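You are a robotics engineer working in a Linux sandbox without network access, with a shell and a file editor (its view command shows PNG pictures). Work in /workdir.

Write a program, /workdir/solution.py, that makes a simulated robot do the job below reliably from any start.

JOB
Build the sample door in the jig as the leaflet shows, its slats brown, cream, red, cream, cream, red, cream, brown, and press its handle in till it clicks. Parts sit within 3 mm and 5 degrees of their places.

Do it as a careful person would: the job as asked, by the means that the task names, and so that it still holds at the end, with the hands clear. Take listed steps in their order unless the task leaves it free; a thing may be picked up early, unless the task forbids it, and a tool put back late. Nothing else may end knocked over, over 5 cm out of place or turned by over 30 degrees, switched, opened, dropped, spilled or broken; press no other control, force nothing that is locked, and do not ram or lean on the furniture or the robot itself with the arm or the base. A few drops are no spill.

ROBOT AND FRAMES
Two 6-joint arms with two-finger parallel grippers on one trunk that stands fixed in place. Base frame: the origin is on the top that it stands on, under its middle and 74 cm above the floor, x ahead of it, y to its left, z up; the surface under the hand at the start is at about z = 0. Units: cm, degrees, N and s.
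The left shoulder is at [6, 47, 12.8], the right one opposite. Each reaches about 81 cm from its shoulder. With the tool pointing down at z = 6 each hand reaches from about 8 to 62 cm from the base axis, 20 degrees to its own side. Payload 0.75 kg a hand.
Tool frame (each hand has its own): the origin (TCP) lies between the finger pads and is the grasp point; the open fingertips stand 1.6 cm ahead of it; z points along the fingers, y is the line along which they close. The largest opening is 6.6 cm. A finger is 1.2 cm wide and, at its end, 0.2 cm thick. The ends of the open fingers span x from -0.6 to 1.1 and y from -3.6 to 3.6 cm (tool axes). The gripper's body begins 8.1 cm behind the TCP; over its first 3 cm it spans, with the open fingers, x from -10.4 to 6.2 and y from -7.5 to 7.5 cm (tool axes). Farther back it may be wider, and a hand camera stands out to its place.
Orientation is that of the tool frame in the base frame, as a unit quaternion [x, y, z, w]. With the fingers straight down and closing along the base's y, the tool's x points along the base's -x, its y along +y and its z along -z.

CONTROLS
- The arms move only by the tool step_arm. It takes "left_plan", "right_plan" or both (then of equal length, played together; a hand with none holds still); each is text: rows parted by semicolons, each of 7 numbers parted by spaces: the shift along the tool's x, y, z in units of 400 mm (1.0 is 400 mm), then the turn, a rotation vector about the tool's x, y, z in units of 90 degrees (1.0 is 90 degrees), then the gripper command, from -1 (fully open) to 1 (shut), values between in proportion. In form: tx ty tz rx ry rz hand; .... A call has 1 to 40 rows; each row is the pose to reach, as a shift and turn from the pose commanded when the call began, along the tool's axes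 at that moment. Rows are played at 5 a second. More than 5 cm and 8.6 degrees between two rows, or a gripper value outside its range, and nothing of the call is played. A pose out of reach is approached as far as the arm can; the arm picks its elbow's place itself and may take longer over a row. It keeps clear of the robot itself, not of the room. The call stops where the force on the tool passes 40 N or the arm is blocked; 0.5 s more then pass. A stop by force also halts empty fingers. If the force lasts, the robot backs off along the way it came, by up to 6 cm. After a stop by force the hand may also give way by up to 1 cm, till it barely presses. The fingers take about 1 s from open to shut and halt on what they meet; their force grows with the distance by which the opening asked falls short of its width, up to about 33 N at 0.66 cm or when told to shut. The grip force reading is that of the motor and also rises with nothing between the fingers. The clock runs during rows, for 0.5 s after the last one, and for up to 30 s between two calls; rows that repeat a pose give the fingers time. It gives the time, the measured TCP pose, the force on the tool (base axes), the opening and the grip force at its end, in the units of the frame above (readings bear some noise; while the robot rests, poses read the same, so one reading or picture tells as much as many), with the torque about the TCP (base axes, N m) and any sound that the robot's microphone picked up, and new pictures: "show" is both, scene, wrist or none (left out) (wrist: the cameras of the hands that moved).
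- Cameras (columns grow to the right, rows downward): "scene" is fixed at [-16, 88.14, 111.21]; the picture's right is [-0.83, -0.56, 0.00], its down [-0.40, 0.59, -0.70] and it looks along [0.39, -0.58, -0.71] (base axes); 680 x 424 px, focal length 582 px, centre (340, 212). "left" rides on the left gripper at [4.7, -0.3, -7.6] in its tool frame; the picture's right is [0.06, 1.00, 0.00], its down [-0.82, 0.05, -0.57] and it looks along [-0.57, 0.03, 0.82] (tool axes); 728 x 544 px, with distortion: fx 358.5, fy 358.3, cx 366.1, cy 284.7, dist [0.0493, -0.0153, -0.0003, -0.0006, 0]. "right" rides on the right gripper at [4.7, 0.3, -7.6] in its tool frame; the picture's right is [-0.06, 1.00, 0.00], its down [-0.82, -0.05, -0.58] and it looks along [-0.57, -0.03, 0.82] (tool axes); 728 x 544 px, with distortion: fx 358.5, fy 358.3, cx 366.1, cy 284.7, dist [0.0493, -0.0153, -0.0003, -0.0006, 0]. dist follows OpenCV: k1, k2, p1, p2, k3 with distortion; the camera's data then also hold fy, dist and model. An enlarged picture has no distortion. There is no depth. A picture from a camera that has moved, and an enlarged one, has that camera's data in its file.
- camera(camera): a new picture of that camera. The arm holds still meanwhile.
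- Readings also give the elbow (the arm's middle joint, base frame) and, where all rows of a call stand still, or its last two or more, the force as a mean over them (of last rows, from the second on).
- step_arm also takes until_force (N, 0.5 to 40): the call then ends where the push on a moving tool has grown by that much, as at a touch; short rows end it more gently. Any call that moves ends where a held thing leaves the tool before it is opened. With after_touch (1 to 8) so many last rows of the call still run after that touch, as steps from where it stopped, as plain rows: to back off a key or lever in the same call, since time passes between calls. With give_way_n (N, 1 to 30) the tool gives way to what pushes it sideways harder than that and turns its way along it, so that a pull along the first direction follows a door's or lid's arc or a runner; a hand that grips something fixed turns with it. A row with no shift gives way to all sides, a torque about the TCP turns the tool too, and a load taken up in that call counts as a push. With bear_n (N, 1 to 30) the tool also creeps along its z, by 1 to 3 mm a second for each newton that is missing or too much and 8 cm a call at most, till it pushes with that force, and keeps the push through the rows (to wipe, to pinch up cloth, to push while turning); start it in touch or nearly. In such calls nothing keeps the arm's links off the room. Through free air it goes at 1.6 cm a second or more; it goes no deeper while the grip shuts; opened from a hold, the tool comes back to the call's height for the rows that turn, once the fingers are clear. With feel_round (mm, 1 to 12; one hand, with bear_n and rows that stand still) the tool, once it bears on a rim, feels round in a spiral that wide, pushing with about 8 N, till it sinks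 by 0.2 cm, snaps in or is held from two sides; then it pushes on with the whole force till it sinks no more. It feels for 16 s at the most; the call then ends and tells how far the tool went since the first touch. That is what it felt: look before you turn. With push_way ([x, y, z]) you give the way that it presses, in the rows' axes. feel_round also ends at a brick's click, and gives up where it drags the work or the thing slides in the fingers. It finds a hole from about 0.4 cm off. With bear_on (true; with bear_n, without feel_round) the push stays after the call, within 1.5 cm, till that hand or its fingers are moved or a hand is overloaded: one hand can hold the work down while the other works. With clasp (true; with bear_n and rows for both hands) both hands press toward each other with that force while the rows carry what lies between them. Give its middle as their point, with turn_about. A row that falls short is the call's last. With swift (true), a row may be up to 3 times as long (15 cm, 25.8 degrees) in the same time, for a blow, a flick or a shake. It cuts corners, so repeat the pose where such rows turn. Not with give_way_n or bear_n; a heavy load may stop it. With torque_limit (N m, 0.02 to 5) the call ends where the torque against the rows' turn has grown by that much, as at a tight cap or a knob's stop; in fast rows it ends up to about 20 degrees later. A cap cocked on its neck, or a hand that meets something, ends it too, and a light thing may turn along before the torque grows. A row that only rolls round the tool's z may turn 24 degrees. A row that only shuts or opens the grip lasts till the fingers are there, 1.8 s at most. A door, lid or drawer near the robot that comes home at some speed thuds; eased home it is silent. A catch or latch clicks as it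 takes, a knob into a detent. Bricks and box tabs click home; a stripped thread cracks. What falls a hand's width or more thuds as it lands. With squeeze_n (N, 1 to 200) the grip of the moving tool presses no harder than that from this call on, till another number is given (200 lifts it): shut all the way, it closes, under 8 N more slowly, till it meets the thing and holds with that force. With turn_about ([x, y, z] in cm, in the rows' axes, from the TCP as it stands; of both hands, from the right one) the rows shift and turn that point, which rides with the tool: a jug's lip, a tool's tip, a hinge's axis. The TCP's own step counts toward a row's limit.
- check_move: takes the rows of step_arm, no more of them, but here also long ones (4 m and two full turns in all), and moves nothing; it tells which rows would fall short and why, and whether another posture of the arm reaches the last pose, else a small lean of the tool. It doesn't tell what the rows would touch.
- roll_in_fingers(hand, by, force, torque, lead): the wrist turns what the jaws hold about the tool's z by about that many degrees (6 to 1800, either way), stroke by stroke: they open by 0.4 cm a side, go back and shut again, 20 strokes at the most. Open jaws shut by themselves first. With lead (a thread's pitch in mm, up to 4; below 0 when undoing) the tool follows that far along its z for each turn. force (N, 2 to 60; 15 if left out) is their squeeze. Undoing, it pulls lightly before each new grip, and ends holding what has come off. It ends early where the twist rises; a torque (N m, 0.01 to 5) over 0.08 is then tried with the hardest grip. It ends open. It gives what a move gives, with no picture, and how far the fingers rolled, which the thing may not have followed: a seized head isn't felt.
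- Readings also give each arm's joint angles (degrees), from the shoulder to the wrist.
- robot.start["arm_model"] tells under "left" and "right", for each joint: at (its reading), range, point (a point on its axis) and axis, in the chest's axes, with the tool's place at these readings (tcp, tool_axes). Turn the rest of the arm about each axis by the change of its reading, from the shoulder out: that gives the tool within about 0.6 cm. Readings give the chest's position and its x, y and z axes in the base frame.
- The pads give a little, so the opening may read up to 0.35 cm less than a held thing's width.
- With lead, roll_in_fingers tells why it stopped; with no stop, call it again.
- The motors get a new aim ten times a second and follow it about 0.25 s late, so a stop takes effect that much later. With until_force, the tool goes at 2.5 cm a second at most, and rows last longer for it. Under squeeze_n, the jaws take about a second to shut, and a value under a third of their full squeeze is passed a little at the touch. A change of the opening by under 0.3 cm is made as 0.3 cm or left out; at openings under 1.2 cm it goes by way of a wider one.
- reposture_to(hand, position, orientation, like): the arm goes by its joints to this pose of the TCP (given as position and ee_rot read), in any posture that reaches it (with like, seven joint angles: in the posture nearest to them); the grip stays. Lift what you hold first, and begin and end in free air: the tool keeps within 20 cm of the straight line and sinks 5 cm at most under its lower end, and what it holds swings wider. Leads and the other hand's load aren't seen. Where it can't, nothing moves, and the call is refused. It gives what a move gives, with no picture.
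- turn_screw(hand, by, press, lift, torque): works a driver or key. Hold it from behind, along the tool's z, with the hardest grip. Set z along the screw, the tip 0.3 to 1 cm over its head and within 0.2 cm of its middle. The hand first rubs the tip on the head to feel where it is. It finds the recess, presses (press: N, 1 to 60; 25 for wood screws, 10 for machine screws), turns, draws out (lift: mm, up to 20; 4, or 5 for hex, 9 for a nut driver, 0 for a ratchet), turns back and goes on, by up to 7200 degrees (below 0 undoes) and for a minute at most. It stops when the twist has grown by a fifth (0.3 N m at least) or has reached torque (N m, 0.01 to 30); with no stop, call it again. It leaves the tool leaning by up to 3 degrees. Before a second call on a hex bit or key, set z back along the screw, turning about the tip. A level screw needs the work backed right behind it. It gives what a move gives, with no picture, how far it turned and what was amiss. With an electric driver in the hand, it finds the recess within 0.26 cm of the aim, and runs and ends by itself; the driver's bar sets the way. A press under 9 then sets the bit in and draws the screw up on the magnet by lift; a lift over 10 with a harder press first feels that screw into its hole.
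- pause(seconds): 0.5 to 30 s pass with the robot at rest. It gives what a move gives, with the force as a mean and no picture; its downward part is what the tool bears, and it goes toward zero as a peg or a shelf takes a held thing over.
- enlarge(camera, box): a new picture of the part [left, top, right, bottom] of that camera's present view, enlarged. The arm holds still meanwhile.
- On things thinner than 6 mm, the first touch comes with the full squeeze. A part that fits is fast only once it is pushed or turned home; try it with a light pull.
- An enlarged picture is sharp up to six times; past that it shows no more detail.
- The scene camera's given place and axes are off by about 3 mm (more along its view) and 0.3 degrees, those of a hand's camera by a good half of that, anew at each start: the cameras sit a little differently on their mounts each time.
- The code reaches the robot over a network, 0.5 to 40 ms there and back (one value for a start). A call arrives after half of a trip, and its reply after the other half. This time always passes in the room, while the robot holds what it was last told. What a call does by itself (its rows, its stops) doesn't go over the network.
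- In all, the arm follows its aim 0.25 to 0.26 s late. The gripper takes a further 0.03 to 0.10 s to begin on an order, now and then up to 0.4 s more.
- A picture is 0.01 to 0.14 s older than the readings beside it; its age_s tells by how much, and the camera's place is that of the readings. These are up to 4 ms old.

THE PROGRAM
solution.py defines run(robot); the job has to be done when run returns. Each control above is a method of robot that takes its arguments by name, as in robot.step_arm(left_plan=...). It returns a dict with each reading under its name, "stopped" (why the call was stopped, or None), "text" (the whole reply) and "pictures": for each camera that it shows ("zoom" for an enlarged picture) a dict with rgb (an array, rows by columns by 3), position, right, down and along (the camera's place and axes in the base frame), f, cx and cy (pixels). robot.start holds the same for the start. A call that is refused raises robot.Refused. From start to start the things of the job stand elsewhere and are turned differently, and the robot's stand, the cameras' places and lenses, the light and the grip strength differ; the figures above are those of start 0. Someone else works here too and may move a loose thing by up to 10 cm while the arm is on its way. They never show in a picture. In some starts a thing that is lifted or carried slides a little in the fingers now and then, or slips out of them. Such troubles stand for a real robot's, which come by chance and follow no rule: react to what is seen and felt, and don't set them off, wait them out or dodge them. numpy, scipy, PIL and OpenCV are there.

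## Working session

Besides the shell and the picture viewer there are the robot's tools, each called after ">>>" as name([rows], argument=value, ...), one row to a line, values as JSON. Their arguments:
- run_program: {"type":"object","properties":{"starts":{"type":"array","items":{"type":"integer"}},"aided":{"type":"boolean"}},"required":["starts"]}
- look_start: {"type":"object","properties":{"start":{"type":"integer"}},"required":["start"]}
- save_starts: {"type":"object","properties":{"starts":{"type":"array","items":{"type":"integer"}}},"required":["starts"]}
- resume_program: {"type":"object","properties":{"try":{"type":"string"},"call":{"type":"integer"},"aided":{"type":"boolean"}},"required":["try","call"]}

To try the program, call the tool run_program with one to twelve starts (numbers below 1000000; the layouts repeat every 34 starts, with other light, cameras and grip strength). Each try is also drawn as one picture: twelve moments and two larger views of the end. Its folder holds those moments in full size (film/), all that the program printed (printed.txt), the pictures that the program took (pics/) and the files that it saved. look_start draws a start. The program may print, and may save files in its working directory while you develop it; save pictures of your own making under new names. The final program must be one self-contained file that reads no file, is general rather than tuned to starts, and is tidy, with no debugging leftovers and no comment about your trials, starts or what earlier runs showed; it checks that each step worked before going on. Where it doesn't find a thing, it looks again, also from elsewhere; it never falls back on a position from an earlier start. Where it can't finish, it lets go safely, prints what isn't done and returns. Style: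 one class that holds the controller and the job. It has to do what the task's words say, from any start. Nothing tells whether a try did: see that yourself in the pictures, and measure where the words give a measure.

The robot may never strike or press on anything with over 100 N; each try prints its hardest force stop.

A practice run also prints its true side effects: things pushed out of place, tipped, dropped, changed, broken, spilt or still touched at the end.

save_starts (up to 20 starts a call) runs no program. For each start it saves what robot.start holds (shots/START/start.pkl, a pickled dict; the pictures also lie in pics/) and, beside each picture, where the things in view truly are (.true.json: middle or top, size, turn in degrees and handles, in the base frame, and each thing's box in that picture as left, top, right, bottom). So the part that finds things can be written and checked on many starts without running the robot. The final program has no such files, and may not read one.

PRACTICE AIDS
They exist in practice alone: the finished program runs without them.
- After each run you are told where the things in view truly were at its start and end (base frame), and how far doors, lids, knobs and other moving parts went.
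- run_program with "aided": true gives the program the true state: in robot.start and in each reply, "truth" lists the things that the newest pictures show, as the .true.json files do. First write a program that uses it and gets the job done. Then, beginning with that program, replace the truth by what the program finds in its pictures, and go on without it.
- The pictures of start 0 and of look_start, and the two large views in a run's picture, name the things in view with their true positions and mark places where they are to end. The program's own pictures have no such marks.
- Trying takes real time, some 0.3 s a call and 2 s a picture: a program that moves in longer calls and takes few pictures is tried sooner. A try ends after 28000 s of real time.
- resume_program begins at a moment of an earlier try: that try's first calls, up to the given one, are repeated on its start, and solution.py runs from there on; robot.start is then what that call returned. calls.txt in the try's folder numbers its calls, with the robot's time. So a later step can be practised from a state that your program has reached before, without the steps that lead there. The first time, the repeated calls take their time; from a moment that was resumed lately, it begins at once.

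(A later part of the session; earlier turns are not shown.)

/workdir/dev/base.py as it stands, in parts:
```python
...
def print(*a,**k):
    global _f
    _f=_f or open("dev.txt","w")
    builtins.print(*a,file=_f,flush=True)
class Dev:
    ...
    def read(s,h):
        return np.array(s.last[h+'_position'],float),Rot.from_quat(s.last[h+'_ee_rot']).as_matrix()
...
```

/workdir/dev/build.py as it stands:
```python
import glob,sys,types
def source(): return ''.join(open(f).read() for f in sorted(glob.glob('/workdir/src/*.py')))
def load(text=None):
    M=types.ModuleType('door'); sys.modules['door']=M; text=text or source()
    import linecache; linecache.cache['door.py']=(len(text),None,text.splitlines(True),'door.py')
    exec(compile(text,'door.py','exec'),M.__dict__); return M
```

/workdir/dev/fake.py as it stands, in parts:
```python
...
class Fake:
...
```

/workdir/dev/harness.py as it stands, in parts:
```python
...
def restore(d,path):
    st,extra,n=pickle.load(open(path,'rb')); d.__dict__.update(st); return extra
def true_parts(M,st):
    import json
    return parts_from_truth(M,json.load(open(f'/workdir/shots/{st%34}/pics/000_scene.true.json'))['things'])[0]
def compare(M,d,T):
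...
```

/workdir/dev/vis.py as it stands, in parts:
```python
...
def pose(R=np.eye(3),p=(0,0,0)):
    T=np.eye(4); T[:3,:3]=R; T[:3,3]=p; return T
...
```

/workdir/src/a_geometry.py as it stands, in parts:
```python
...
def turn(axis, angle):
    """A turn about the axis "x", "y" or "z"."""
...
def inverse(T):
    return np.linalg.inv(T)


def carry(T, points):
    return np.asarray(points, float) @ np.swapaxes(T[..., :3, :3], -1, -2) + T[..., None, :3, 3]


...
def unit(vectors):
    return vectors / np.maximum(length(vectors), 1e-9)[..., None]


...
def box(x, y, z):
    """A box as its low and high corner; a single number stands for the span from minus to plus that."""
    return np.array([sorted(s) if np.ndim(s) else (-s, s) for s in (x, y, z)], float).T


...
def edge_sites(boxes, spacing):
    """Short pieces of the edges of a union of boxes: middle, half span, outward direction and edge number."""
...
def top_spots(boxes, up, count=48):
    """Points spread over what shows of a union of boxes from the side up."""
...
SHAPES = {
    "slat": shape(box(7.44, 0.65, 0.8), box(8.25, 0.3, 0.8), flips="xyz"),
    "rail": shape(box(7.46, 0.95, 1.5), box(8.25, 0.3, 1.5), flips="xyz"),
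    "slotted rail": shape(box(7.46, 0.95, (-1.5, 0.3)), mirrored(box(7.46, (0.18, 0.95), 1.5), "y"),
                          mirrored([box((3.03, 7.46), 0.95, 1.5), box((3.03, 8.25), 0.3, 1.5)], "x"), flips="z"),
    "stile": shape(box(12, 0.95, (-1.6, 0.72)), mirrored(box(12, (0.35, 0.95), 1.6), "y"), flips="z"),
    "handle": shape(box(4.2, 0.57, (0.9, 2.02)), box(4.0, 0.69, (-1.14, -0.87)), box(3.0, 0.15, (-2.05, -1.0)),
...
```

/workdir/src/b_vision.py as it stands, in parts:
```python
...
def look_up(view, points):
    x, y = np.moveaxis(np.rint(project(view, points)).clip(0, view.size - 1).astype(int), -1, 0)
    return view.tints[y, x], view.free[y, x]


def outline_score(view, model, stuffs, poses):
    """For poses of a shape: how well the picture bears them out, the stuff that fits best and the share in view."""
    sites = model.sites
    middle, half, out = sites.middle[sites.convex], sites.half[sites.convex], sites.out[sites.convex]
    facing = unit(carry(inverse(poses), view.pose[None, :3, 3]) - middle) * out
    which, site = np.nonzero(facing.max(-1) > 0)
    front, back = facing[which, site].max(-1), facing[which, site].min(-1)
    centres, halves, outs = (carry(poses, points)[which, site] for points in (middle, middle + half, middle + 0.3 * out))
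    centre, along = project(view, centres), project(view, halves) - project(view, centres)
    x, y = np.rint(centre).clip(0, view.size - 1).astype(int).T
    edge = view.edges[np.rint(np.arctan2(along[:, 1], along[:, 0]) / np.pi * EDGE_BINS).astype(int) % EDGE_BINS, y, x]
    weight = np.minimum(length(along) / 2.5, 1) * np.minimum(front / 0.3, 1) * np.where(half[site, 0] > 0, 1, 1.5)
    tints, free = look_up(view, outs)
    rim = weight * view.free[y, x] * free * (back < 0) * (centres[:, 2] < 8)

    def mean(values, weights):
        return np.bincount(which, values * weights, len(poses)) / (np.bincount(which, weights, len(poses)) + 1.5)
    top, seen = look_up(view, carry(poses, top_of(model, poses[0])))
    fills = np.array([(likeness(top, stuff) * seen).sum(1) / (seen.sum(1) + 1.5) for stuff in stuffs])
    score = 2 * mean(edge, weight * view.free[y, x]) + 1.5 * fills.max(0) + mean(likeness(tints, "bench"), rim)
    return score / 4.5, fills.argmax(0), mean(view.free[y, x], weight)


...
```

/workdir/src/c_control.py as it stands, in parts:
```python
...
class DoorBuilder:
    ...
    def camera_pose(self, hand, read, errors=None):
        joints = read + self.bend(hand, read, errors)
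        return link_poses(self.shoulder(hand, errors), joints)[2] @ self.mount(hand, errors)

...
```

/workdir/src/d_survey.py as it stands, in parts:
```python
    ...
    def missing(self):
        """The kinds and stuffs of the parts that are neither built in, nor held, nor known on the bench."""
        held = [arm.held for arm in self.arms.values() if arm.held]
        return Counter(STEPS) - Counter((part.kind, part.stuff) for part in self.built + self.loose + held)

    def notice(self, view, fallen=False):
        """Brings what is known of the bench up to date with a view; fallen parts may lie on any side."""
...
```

>>> run_program(starts=[0,5,30,23], aided=true)

```text
start 0: the program ran to its end; ended at 141 s after 78 calls; force stops 0; side effects: none; picture: runs/015_start0/film.png
truly, at the start (base frame, cm): grooved oak stile middle [41.5, -35.9, 1.0], turned -83.0 degrees; grooved oak stile middle [35.7, -47.2, 1.0], turned -95.0 degrees; plain oak rail middle [42.1, -25.4, 1.5], turned 175.0 degrees; walnut slat middle [49.4, 27.2, 0.8], turned -76.0 degrees; maple slat middle [4.9, 15.2, 0.8], turned -134.0 degrees; cherry slat middle [49.8, 8.1, 0.8], turned 127.0 degrees; maple slat middle [31.6, 27.1, 0.8], turned -105.0 degrees; plain oak rail middle [12.6, -27.8, 1.5], turned -124.0 degrees; maple slat middle [55.1, 26.0, 0.8], turned -90.0 degrees; cherry slat middle [22.0, 23.9, 0.8], turned -75.0 degrees; maple slat middle [18.0, 3.1, 0.8], turned -16.0 degrees; walnut slat middle [39.0, 21.7, 0.8], turned -107.0 degrees; slotted oak rail middle [58.3, -9.8, 1.5], turned -90.0 degrees; brass carrying handle middle [34.6, -0.9, 0.8], turned -88.0 degrees; leaflet middle [67.4, 28.0, 13.3], turned -90.0 degrees
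truly, at the end (base frame, cm): grooved oak stile middle [41.5, -35.9, 1.0], turned -83.0 degrees; grooved oak stile middle [35.7, -47.2, 1.0], turned -95.0 degrees; plain oak rail middle [42.1, -25.4, 1.5], turned 175.0 degrees; walnut slat middle [49.4, 27.2, 0.8], turned -76.0 degrees; maple slat middle [4.9, 15.2, 0.8], turned -134.0 degrees; cherry slat middle [49.8, 8.1, 0.8], turned 127.0 degrees; maple slat middle [31.6, 27.1, 0.8], turned -105.0 degrees; plain oak rail middle [12.6, -27.8, 1.5], turned -124.0 degrees; maple slat middle [55.1, 26.0, 0.8], turned -90.0 degrees; cherry slat middle [22.0, 23.9, 0.8], turned -75.0 degrees; maple slat middle [18.0, 3.1, 0.8], turned -16.0 degrees; walnut slat middle [39.0, 21.7, 0.8], turned -107.0 degrees; slotted oak rail middle [58.3, -9.8, 1.5], turned -90.0 degrees; brass carrying handle middle [34.6, -0.9, 0.8], turned -88.0 degrees; leaflet middle [67.4, 28.0, 13.3], turned -90.0 degrees

start 5: the program ran to its end; ended at 80 s after 43 calls; force stops 0; side effects: none; picture: runs/015_start5/film.png
truly, at the start (base frame, cm): grooved oak stile middle [46.6, -23.5, 1.0], turned -86.0 degrees; grooved oak stile middle [52.1, -36.6, 1.0], turned -112.0 degrees; plain oak rail middle [26.9, 1.3, 1.5], turned -91.0 degrees; walnut slat middle [12.9, 29.7, 0.8], turned 168.0 degrees; maple slat middle [44.1, 19.4, 0.8], turned -8.0 degrees; cherry slat middle [24.3, 14.0, 0.8], turned 10.0 degrees; maple slat middle [9.5, 18.8, 0.8], turned 3.0 degrees; plain oak rail middle [13.7, -6.8, 1.5], turned 123.0 degrees; maple slat middle [56.2, 7.1, 0.8], turned -170.0 degrees; cherry slat middle [29.4, 32.7, 0.8], turned 97.0 degrees; maple slat middle [52.6, 36.3, 0.8], turned -106.0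 degrees; walnut slat middle [44.0, 35.6, 0.8], turned -105.0 degrees; slotted oak rail middle [58.5, -4.8, 1.5], turned 82.0 degrees; brass carrying handle middle [30.4, -31.7, 0.7], turned -39.0 degrees; leaflet middle [67.3, 32.0, 13.3], turned -90.0 degrees
truly, at the end (base frame, cm): grooved oak stile middle [46.6, -23.5, 1.0], turned -86.0 degrees; grooved oak stile middle [52.1, -36.6, 1.0], turned -112.0 degrees; plain oak rail middle [26.9, 1.3, 1.5], turned -91.0 degrees; walnut slat middle [12.9, 29.7, 0.8], turned 168.0 degrees; maple slat middle [44.1, 19.4, 0.8], turned -8.0 degrees; cherry slat middle [24.3, 14.0, 0.8], turned 10.0 degrees; maple slat middle [9.5, 18.8, 0.8], turned 3.0 degrees; plain oak rail middle [13.7, -6.8, 1.5], turned 123.0 degrees; maple slat middle [56.2, 7.1, 0.8], turned -170.0 degrees; cherry slat middle [29.4, 32.7, 0.8], turned 97.0 degrees; maple slat middle [52.6, 36.3, 0.8], turned -106.0 degrees; walnut slat middle [44.0, 35.6, 0.8], turned -105.0 degrees; slotted oak rail middle [58.5, -4.8, 1.5], turned 82.0 degrees; brass carrying handle middle [30.4, -31.7, 0.7], turned -39.0 degrees

start 30: the program ran to its end; ended at 128 s after 75 calls; force stops 0; side effects: none; picture: runs/015_start30/film.png
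truly, at the start (base frame, cm): grooved oak stile middle [48.1, -17.3, 1.0], turned -108.0 degrees; grooved oak stile middle [45.0, -27.2, 1.0], turned -88.0 degrees; plain oak rail middle [56.9, 12.8, 1.5], turned -52.0 degrees; walnut slat middle [46.7, 38.7, 0.8], turned 86.0 degrees; maple slat middle [24.5, 36.3, 0.8], turned -84.0 degrees; cherry slat middle [50.8, 42.4, 0.8], turned -88.0 degrees; maple slat middle [29.7, 40.1, 0.8], turned 95.0 degrees; plain oak rail middle [23.9, 11.4, 1.5], turned -90.0 degrees; maple slat middle [54.9, 43.6, 0.8], turned -94.0 degrees; cherry slat middle [17.7, 26.7, 0.8], turned -82.0 degrees; maple slat middle [36.7, 37.7, 0.8], turned -104.0 degrees; walnut slat middle [42.2, 41.8, 0.8], turned -90.0 degrees; slotted oak rail middle [18.8, -24.4, 1.5], turned 109.0 degrees; brass carrying handle middle [38.1, -8.0, 0.9], turned 0.0 degrees; leaflet middle [67.4, 43.0, 13.3], turned -90.0 degrees
truly, at the end (base frame, cm): grooved oak stile middle [48.1, -17.3, 1.0], turned -108.0 degrees; grooved oak stile middle [45.0, -27.2, 1.0], turned -88.0 degrees; plain oak rail middle [56.9, 12.8, 1.5], turned -52.0 degrees; walnut slat middle [46.7, 38.7, 0.8], turned 86.0 degrees; maple slat middle [24.5, 36.3, 0.8], turned -84.0 degrees; cherry slat middle [50.8, 42.4, 0.8], turned -88.0 degrees; maple slat middle [29.7, 40.1, 0.8], turned 95.0 degrees; plain oak rail middle [23.9, 11.4, 1.5], turned -90.0 degrees; maple slat middle [54.9, 43.6, 0.8], turned -94.0 degrees; cherry slat middle [17.7, 26.7, 0.8], turned -82.0 degrees; maple slat middle [36.7, 37.7, 0.8], turned -104.0 degrees; walnut slat middle [42.2, 41.8, 0.8], turned -90.0 degrees; brass carrying handle middle [38.1, -8.0, 0.9], turned 0.0 degrees

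start 23: the program ran to its end; ended at 84 s after 44 calls; force stops 0; side effects: none; picture: runs/015_start23/film.png
truly, at the start (base frame, cm): grooved oak stile middle [37.1, -19.1, 1.0], turned -104.0 degrees; grooved oak stile middle [45.4, -28.9, 1.0], turned -90.0 degrees; plain oak rail middle [23.7, 12.9, 1.5], turned -116.0 degrees; walnut slat middle [43.1, 39.8, 0.8], turned -88.0 degrees; maple slat middle [13.9, 29.8, 0.8], turned -109.0 degrees; cherry slat middle [47.9, 38.6, 0.8], turned -80.0 degrees; maple slat middle [39.3, 37.4, 0.8], turned -93.0 degrees; plain oak rail middle [14.2, -29.6, 1.5], turned -175.0 degrees; maple slat middle [50.8, 20.3, 0.8], turned -86.0 degrees; cherry slat middle [25.8, 35.1, 0.8], turned -62.0 degrees; maple slat middle [33.4, 51.4, 0.8], turned 88.0 degrees; walnut slat middle [32.4, 16.4, 0.8], turned -95.0 degrees; slotted oak rail middle [53.3, -36.6, 1.5], turned 178.0 degrees; brass carrying handle middle [54.8, 1.0, 0.7], turned 84.0 degrees; leaflet middle [67.4, 43.0, 13.3], turned -90.0 degrees
truly, at the end (base frame, cm): grooved oak stile middle [37.1, -19.1, 1.0], turned -104.0 degrees; grooved oak stile middle [45.4, -28.9, 1.0], turned -90.0 degrees; plain oak rail middle [23.7, 12.9, 1.5], turned -116.0 degrees; walnut slat middle [43.1, 39.8, 0.8], turned -88.0 degrees; maple slat middle [13.9, 29.8, 0.8], turned -109.0 degrees; cherry slat middle [47.9, 38.6, 0.8], turned -80.0 degrees; maple slat middle [39.3, 37.4, 0.8], turned -93.0 degrees; plain oak rail middle [14.2, -29.6, 1.5], turned -175.0 degrees; maple slat middle [50.8, 20.3, 0.8], turned -86.0 degrees; cherry slat middle [25.8, 35.1, 0.8], turned -62.0 degrees; maple slat middle [33.4, 51.4, 0.8],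 turned 88.0 degrees; walnut slat middle [32.4, 16.4, 0.8], turned -95.0 degrees; slotted oak rail middle [53.3, -36.6, 1.5], turned 178.0 degrees; brass carrying handle middle [54.8, 1.0, 0.7], turned 84.0 degrees; leaflet middle [67.4, 43.0, 13.3], turned -90.0 degrees
```

```bash
cd /workdir; for d in runs/015_*; do echo $d; grep -v "^  fit" $d/dev.txt | cut -c1-420; grep "^  fit" $d/dev.txt | head -14| awk '{printf "%s ",$5}'; echo; done
```

```text
runs/015_start0
JIG [41.02 -4.66] [-0.  1.] 55.9 11
LEAFLET (array([58.78, 28.56, -0.  ]), array([ 0.87,  0.  , -0.48]), np.float64(0.7069114323796115), np.float64(0.7478991596638656), np.float64(0.9705882352941176)) 59.4 12
  STOP right call 57 None ["right hand out of reach, approached as far as the arm can: row 18 (row 18: the arm would meet the robot's body; short by 1.0 cm and 4.0 degrees)"]
SURVEY 141.4 23 offset [0.02 0.33] worst 0.3 minrank 0.98 WRONG slotted rail oak as rail oak [58.3 -9.8] r1.44 ['leaflet', 'stand']
CHECKPOINT survey call 78
end 141.4 108.98219871520996
146:0.93 166:0.96 149:0.85 125:0.94 112:0.84 114:0.94 165:0.97 118:0.92 147:0.95 111:0.84 99:0.95 34:0.97 0:0.00 0:0.00 
runs/015_start23
JIG [40.94  9.99] [0.01 1.  ] 56.0 11
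LEAFLET (array([57.83, 43.56, -0.  ]), array([ 0.88, -0.01, -0.47]), np.float64(0.7424385865467409), np.float64(0.7478991596638656), np.float64(0.8918918918918919)) 58.3 12
SURVEY 83.9 7 offset [ 0.02 -0.03] worst 0.6 minrank 0.89 FLIP stile ['leaflet', 'stand']
CHECKPOINT survey call 44
end 83.9 69.82711005210876
159:0.96 166:0.98 129:0.86 128:0.93 163:0.92 110:0.99 168:0.96 137:0.81 131:0.95 142:0.86 97:0.92 37:0.89 0:0.00 60:0.90 
runs/015_start30
JIG [40.72 10.27] [0. 1.] 41.2 11
LEAFLET (array([57.7, 43.4, -0. ]), array([ 0.89,  0.  , -0.46]), np.float64(0.8090729333868555), np.float64(0.5042016806722689), np.float64(1.0)) 49.2 12
  STOP right call 69 None ["right hand out of reach, approached as far as the arm can: row 6 (row 6: the arm would meet the robot's body; short by 0.4 cm and 6.0 degrees)"]
SURVEY 127.7 23 offset [-0.33  0.3 ] worst 0.4 minrank 0.94 FLIP stile; FLIP stile; WRONG slotted rail oak as rail oak [ 18.8 -24.4] r1.22 ['leaflet', 'stand']
CHECKPOINT survey call 75
end 127.7 103.13733458518982
159:0.91 168:0.99 125:0.80 147:0.97 134:0.94 120:0.94 131:0.96 116:0.90 114:0.96 112:0.87 103:1.00 25:1.00 0:0.00 59:0.98 
runs/015_start5
JIG [40.53  0.06] [0. 1.] 52.6 11
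LEAFLET (array([57.3 , 32.38, -0.  ]), array([ 0.87,  0.  , -0.49]), np.float64(0.6645255177296177), np.float64(0.8067226890756303), np.float64(0.8648648648648649)) 55.9 12
SURVEY 80.5 7 offset [-0.5   0.14] worst 0.3 minrank 0.86 MISSED stile oak [ 46.6 -23.5]; FLIP stile; EXTRA stile oak [ 40.93 -23.82] r1.01 ['leaflet', 'stand']
CHECKPOINT survey call 43
end 80.5 67.28925967216492
168:0.92 159:0.97 140:0.91 154:0.98 131:0.91 126:0.95 170:0.98 134:0.95 141:0.94 141:0.87 96:0.99 37:0.86 0:0.00 0:0.00 
```

```bash
cd /workdir/dev; python edit.py <<'E'
@@ top_spots
def shape(*groups, flips="", spacing=1.5, hollow=0.0):
    """A rigid shape made of boxes.

    flips names the axes about which half a turn leaves it as it is; hollow is half the length of a slot in its top.
    """
    boxes = np.concatenate([np.reshape(group, (-1, 2, 3)) for group in groups])
    bounds = np.array([boxes[:, 0].min(0), boxes[:, 1].max(0)])
    tops = {up: top_spots(boxes, up) for up in ((0, 0, 1), (0, 1, 0), (0, -1, 0))}
    return Record(boxes=boxes, bounds=bounds, half=bounds[1], sites=edge_sites(boxes, spacing), hollow=hollow,
                  tops={up: spots for up, spots in tops.items() if len(spots)},
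                  flips=np.array([np.eye(4)] + [turn(axis, 180) for axis in flips]))
@@ look_up
def hollow_score(view, model, poses):
    """From 1 where a shape's slot or groove shows dark between its lips to -1 where it should show and doesn't."""
    spots = [(x, y, model.half[2]) for y in (0, -0.6, 0.6) for x in np.linspace(-0.9, 0.9, 8) * model.hollow]
    tints, seen = (a.reshape(len(poses), 3, 8, -1) for a in look_up(view, carry(poses, spots)))
    darker = tints[:, 1:, :, 0].min(1) - tints[:, 0, :, 0]
    facing = unit(carry(inverse(poses), view.pose[None, :3, 3]))[:, 0, 2]
    return (np.clip(darker / 0.12 - 1, -1, 1) * seen.all((1, 3))).mean(1) * np.clip(facing / 0.25 - 0.6, 0, 1)
E
python - <<'E'
s=open('../src/b_vision.py').read()
s=s.replace("    return score / 4.5, fills.argmax(0)","    score += 0.7 * hollow_score(view, model, poses) if model.hollow else 0\n    return score / 4.5, fills.argmax(0)")
open('../src/b_vision.py','w').write(s)
s=open('../src/a_geometry.py').read()
s=s.replace('''box((3.03, 8.25), 0.3, 1.5)], "x"), flips="z"),''','''box((3.03, 8.25), 0.3, 1.5)], "x"),
                          flips="z", hollow=3),''').replace('''1.6), "y"), flips="z"),''','''1.6), "y"), flips="z", hollow=12),''')
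open('../src/a_geometry.py','w').write(s)
E
cat > t_replay.py <<'E'
from harness import *
import fake,glob
M=fake.M; globals().update({k:v for k,v in M.__dict__.items() if k[0]!='_'})
ims=[]
for run in sys.argv[1:]:
    st=int(run.split('start')[-1]); d=DoorBuilder(fake.Fake(st%34)); n,m=restore(d,f'../runs/{run}/ck_survey.pkl'); V=pickle.load(open(f'../runs/{run}/V.pkl','rb')); d.loose=[]; d.fixtures.pop('stand',0)
    d.jig.shape=SHAPES['jig']; T=true_parts(M,st); t=time.time()
    for i,v in enumerate(V[m:]):
        v.tone=cv2.GaussianBlur(16*np.sqrt(v.rgb.astype(np.float32)),(0,0),.7); v.pose=d.camera_pose(v.hand,v.read); d.notice(v)
        if not d.missing() and 'stand' in d.fixtures and 'first' not in d.__dict__: d.first=i+1; print('  complete at',i+1,compare(M,d,T))
    print(run,len(V)-m,compare(M,d,T),'%.1fs/view'%((time.time()-t)/(len(V)-m)))
    print('   ',[(p.kind[:5],p.stuff[:2],round(float(p.score),2),round(float(p.share),2),round(float(p.rank),2)) for p in d.loose if p.kind!='slat' or p.rank<1.2])
E
python t_replay.py 015_start0 015_start5 015_start23 015_start30
python - <<'E'
import pickle
for r,n in(('015_start0',57),('015_start30',69)):
    L=open(f'../runs/{r}/calls.txt').read().split('\n'); print([l[:200] for l in L if l.startswith((f'{n} ',f'{n}:',f'{n}\t'))])
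E
```

```text
  complete at 11 offset [0.04 0.32] worst 0.3 minrank 0.92 
015_start0 23 offset [0.04 0.32] worst 0.3 minrank 0.98  0.4s/view
    [('slat', 'cr', 0.94, 0.97, 0.98), ('slott', 'oa', 1.12, 0.98, 1.55), ('rail', 'oa', 0.96, 0.96, 1.37), ('stile', 'oa', 1.02, 0.74, 1.28), ('stile', 'oa', 0.92, 0.79, 1.22), ('rail', 'oa', 0.75, 0.96, 1.19), ('handl', 'br', 0.72, 0.78, 1.02)]
  complete at 7 offset [-0.47  0.13] worst 0.3 minrank 0.84 MISSED stile oak [ 46.6 -23.5]; FLIP stile; EXTRA stile oak [ 40.97 -23.82] r1.02
015_start5 7 offset [-0.47  0.13] worst 0.3 minrank 0.84 MISSED stile oak [ 46.6 -23.5]; FLIP stile; EXTRA stile oak [ 40.97 -23.82] r1.02 0.4s/view
    [('stile', 'oa', 0.85, 0.66, 1.08), ('slat', 're', 0.9, 0.61, 1.12), ('slott', 'oa', 1.07, 0.98, 1.49), ('slat', 'cr', 0.93, 0.6, 1.09), ('stile', 'oa', 0.84, 0.55, 1.02), ('rail', 'oa', 0.75, 0.5, 0.84), ('handl', 'br', 0.94, 0.98, 1.33), ('rail', 'oa', 0.74, 0.97, 1.1), ('slat', 'cr', 0.8, 0.8, 1.1)]
  complete at 7 offset [ 0.04 -0.04] worst 0.6 minrank 0.89 FLIP stile
015_start23 7 offset [ 0.04 -0.04] worst 0.6 minrank 0.89 FLIP stile 0.5s/view
    [('handl', 'br', 0.77, 0.89, 1.14), ('slat', 'br', 0.98, 0.6, 1.14), ('slat', 'cr', 0.96, 0.61, 1.14), ('rail', 'oa', 0.74, 0.57, 0.89), ('slott', 'oa', 0.98, 0.87, 1.27), ('stile', 'oa', 0.85, 0.98, 1.24), ('stile', 'oa', 0.85, 0.53, 0.98), ('rail', 'oa', 1.0, 0.51, 1.13)]
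  complete at 13 offset [-0.32  0.33] worst 0.3 minrank 0.92 FLIP stile; FLIP stile
015_start30 23 offset [-0.3   0.35] worst 0.3 minrank 0.92 FLIP stile; FLIP stile 0.5s/view
    [('slott', 'oa', 1.01, 0.88, 1.37), ('stile', 'oa', 0.71, 0.98, 1.15), ('rail', 'oa', 0.8, 0.97, 1.22), ('handl', 'br', 0.84, 0.98, 1.24), ('stile', 'oa', 0.82, 0.51, 0.92), ('rail', 'oa', 0.74, 0.96, 1.14)]
['57 103.8 s step_arm']
['69 119.5 s step_arm']
```

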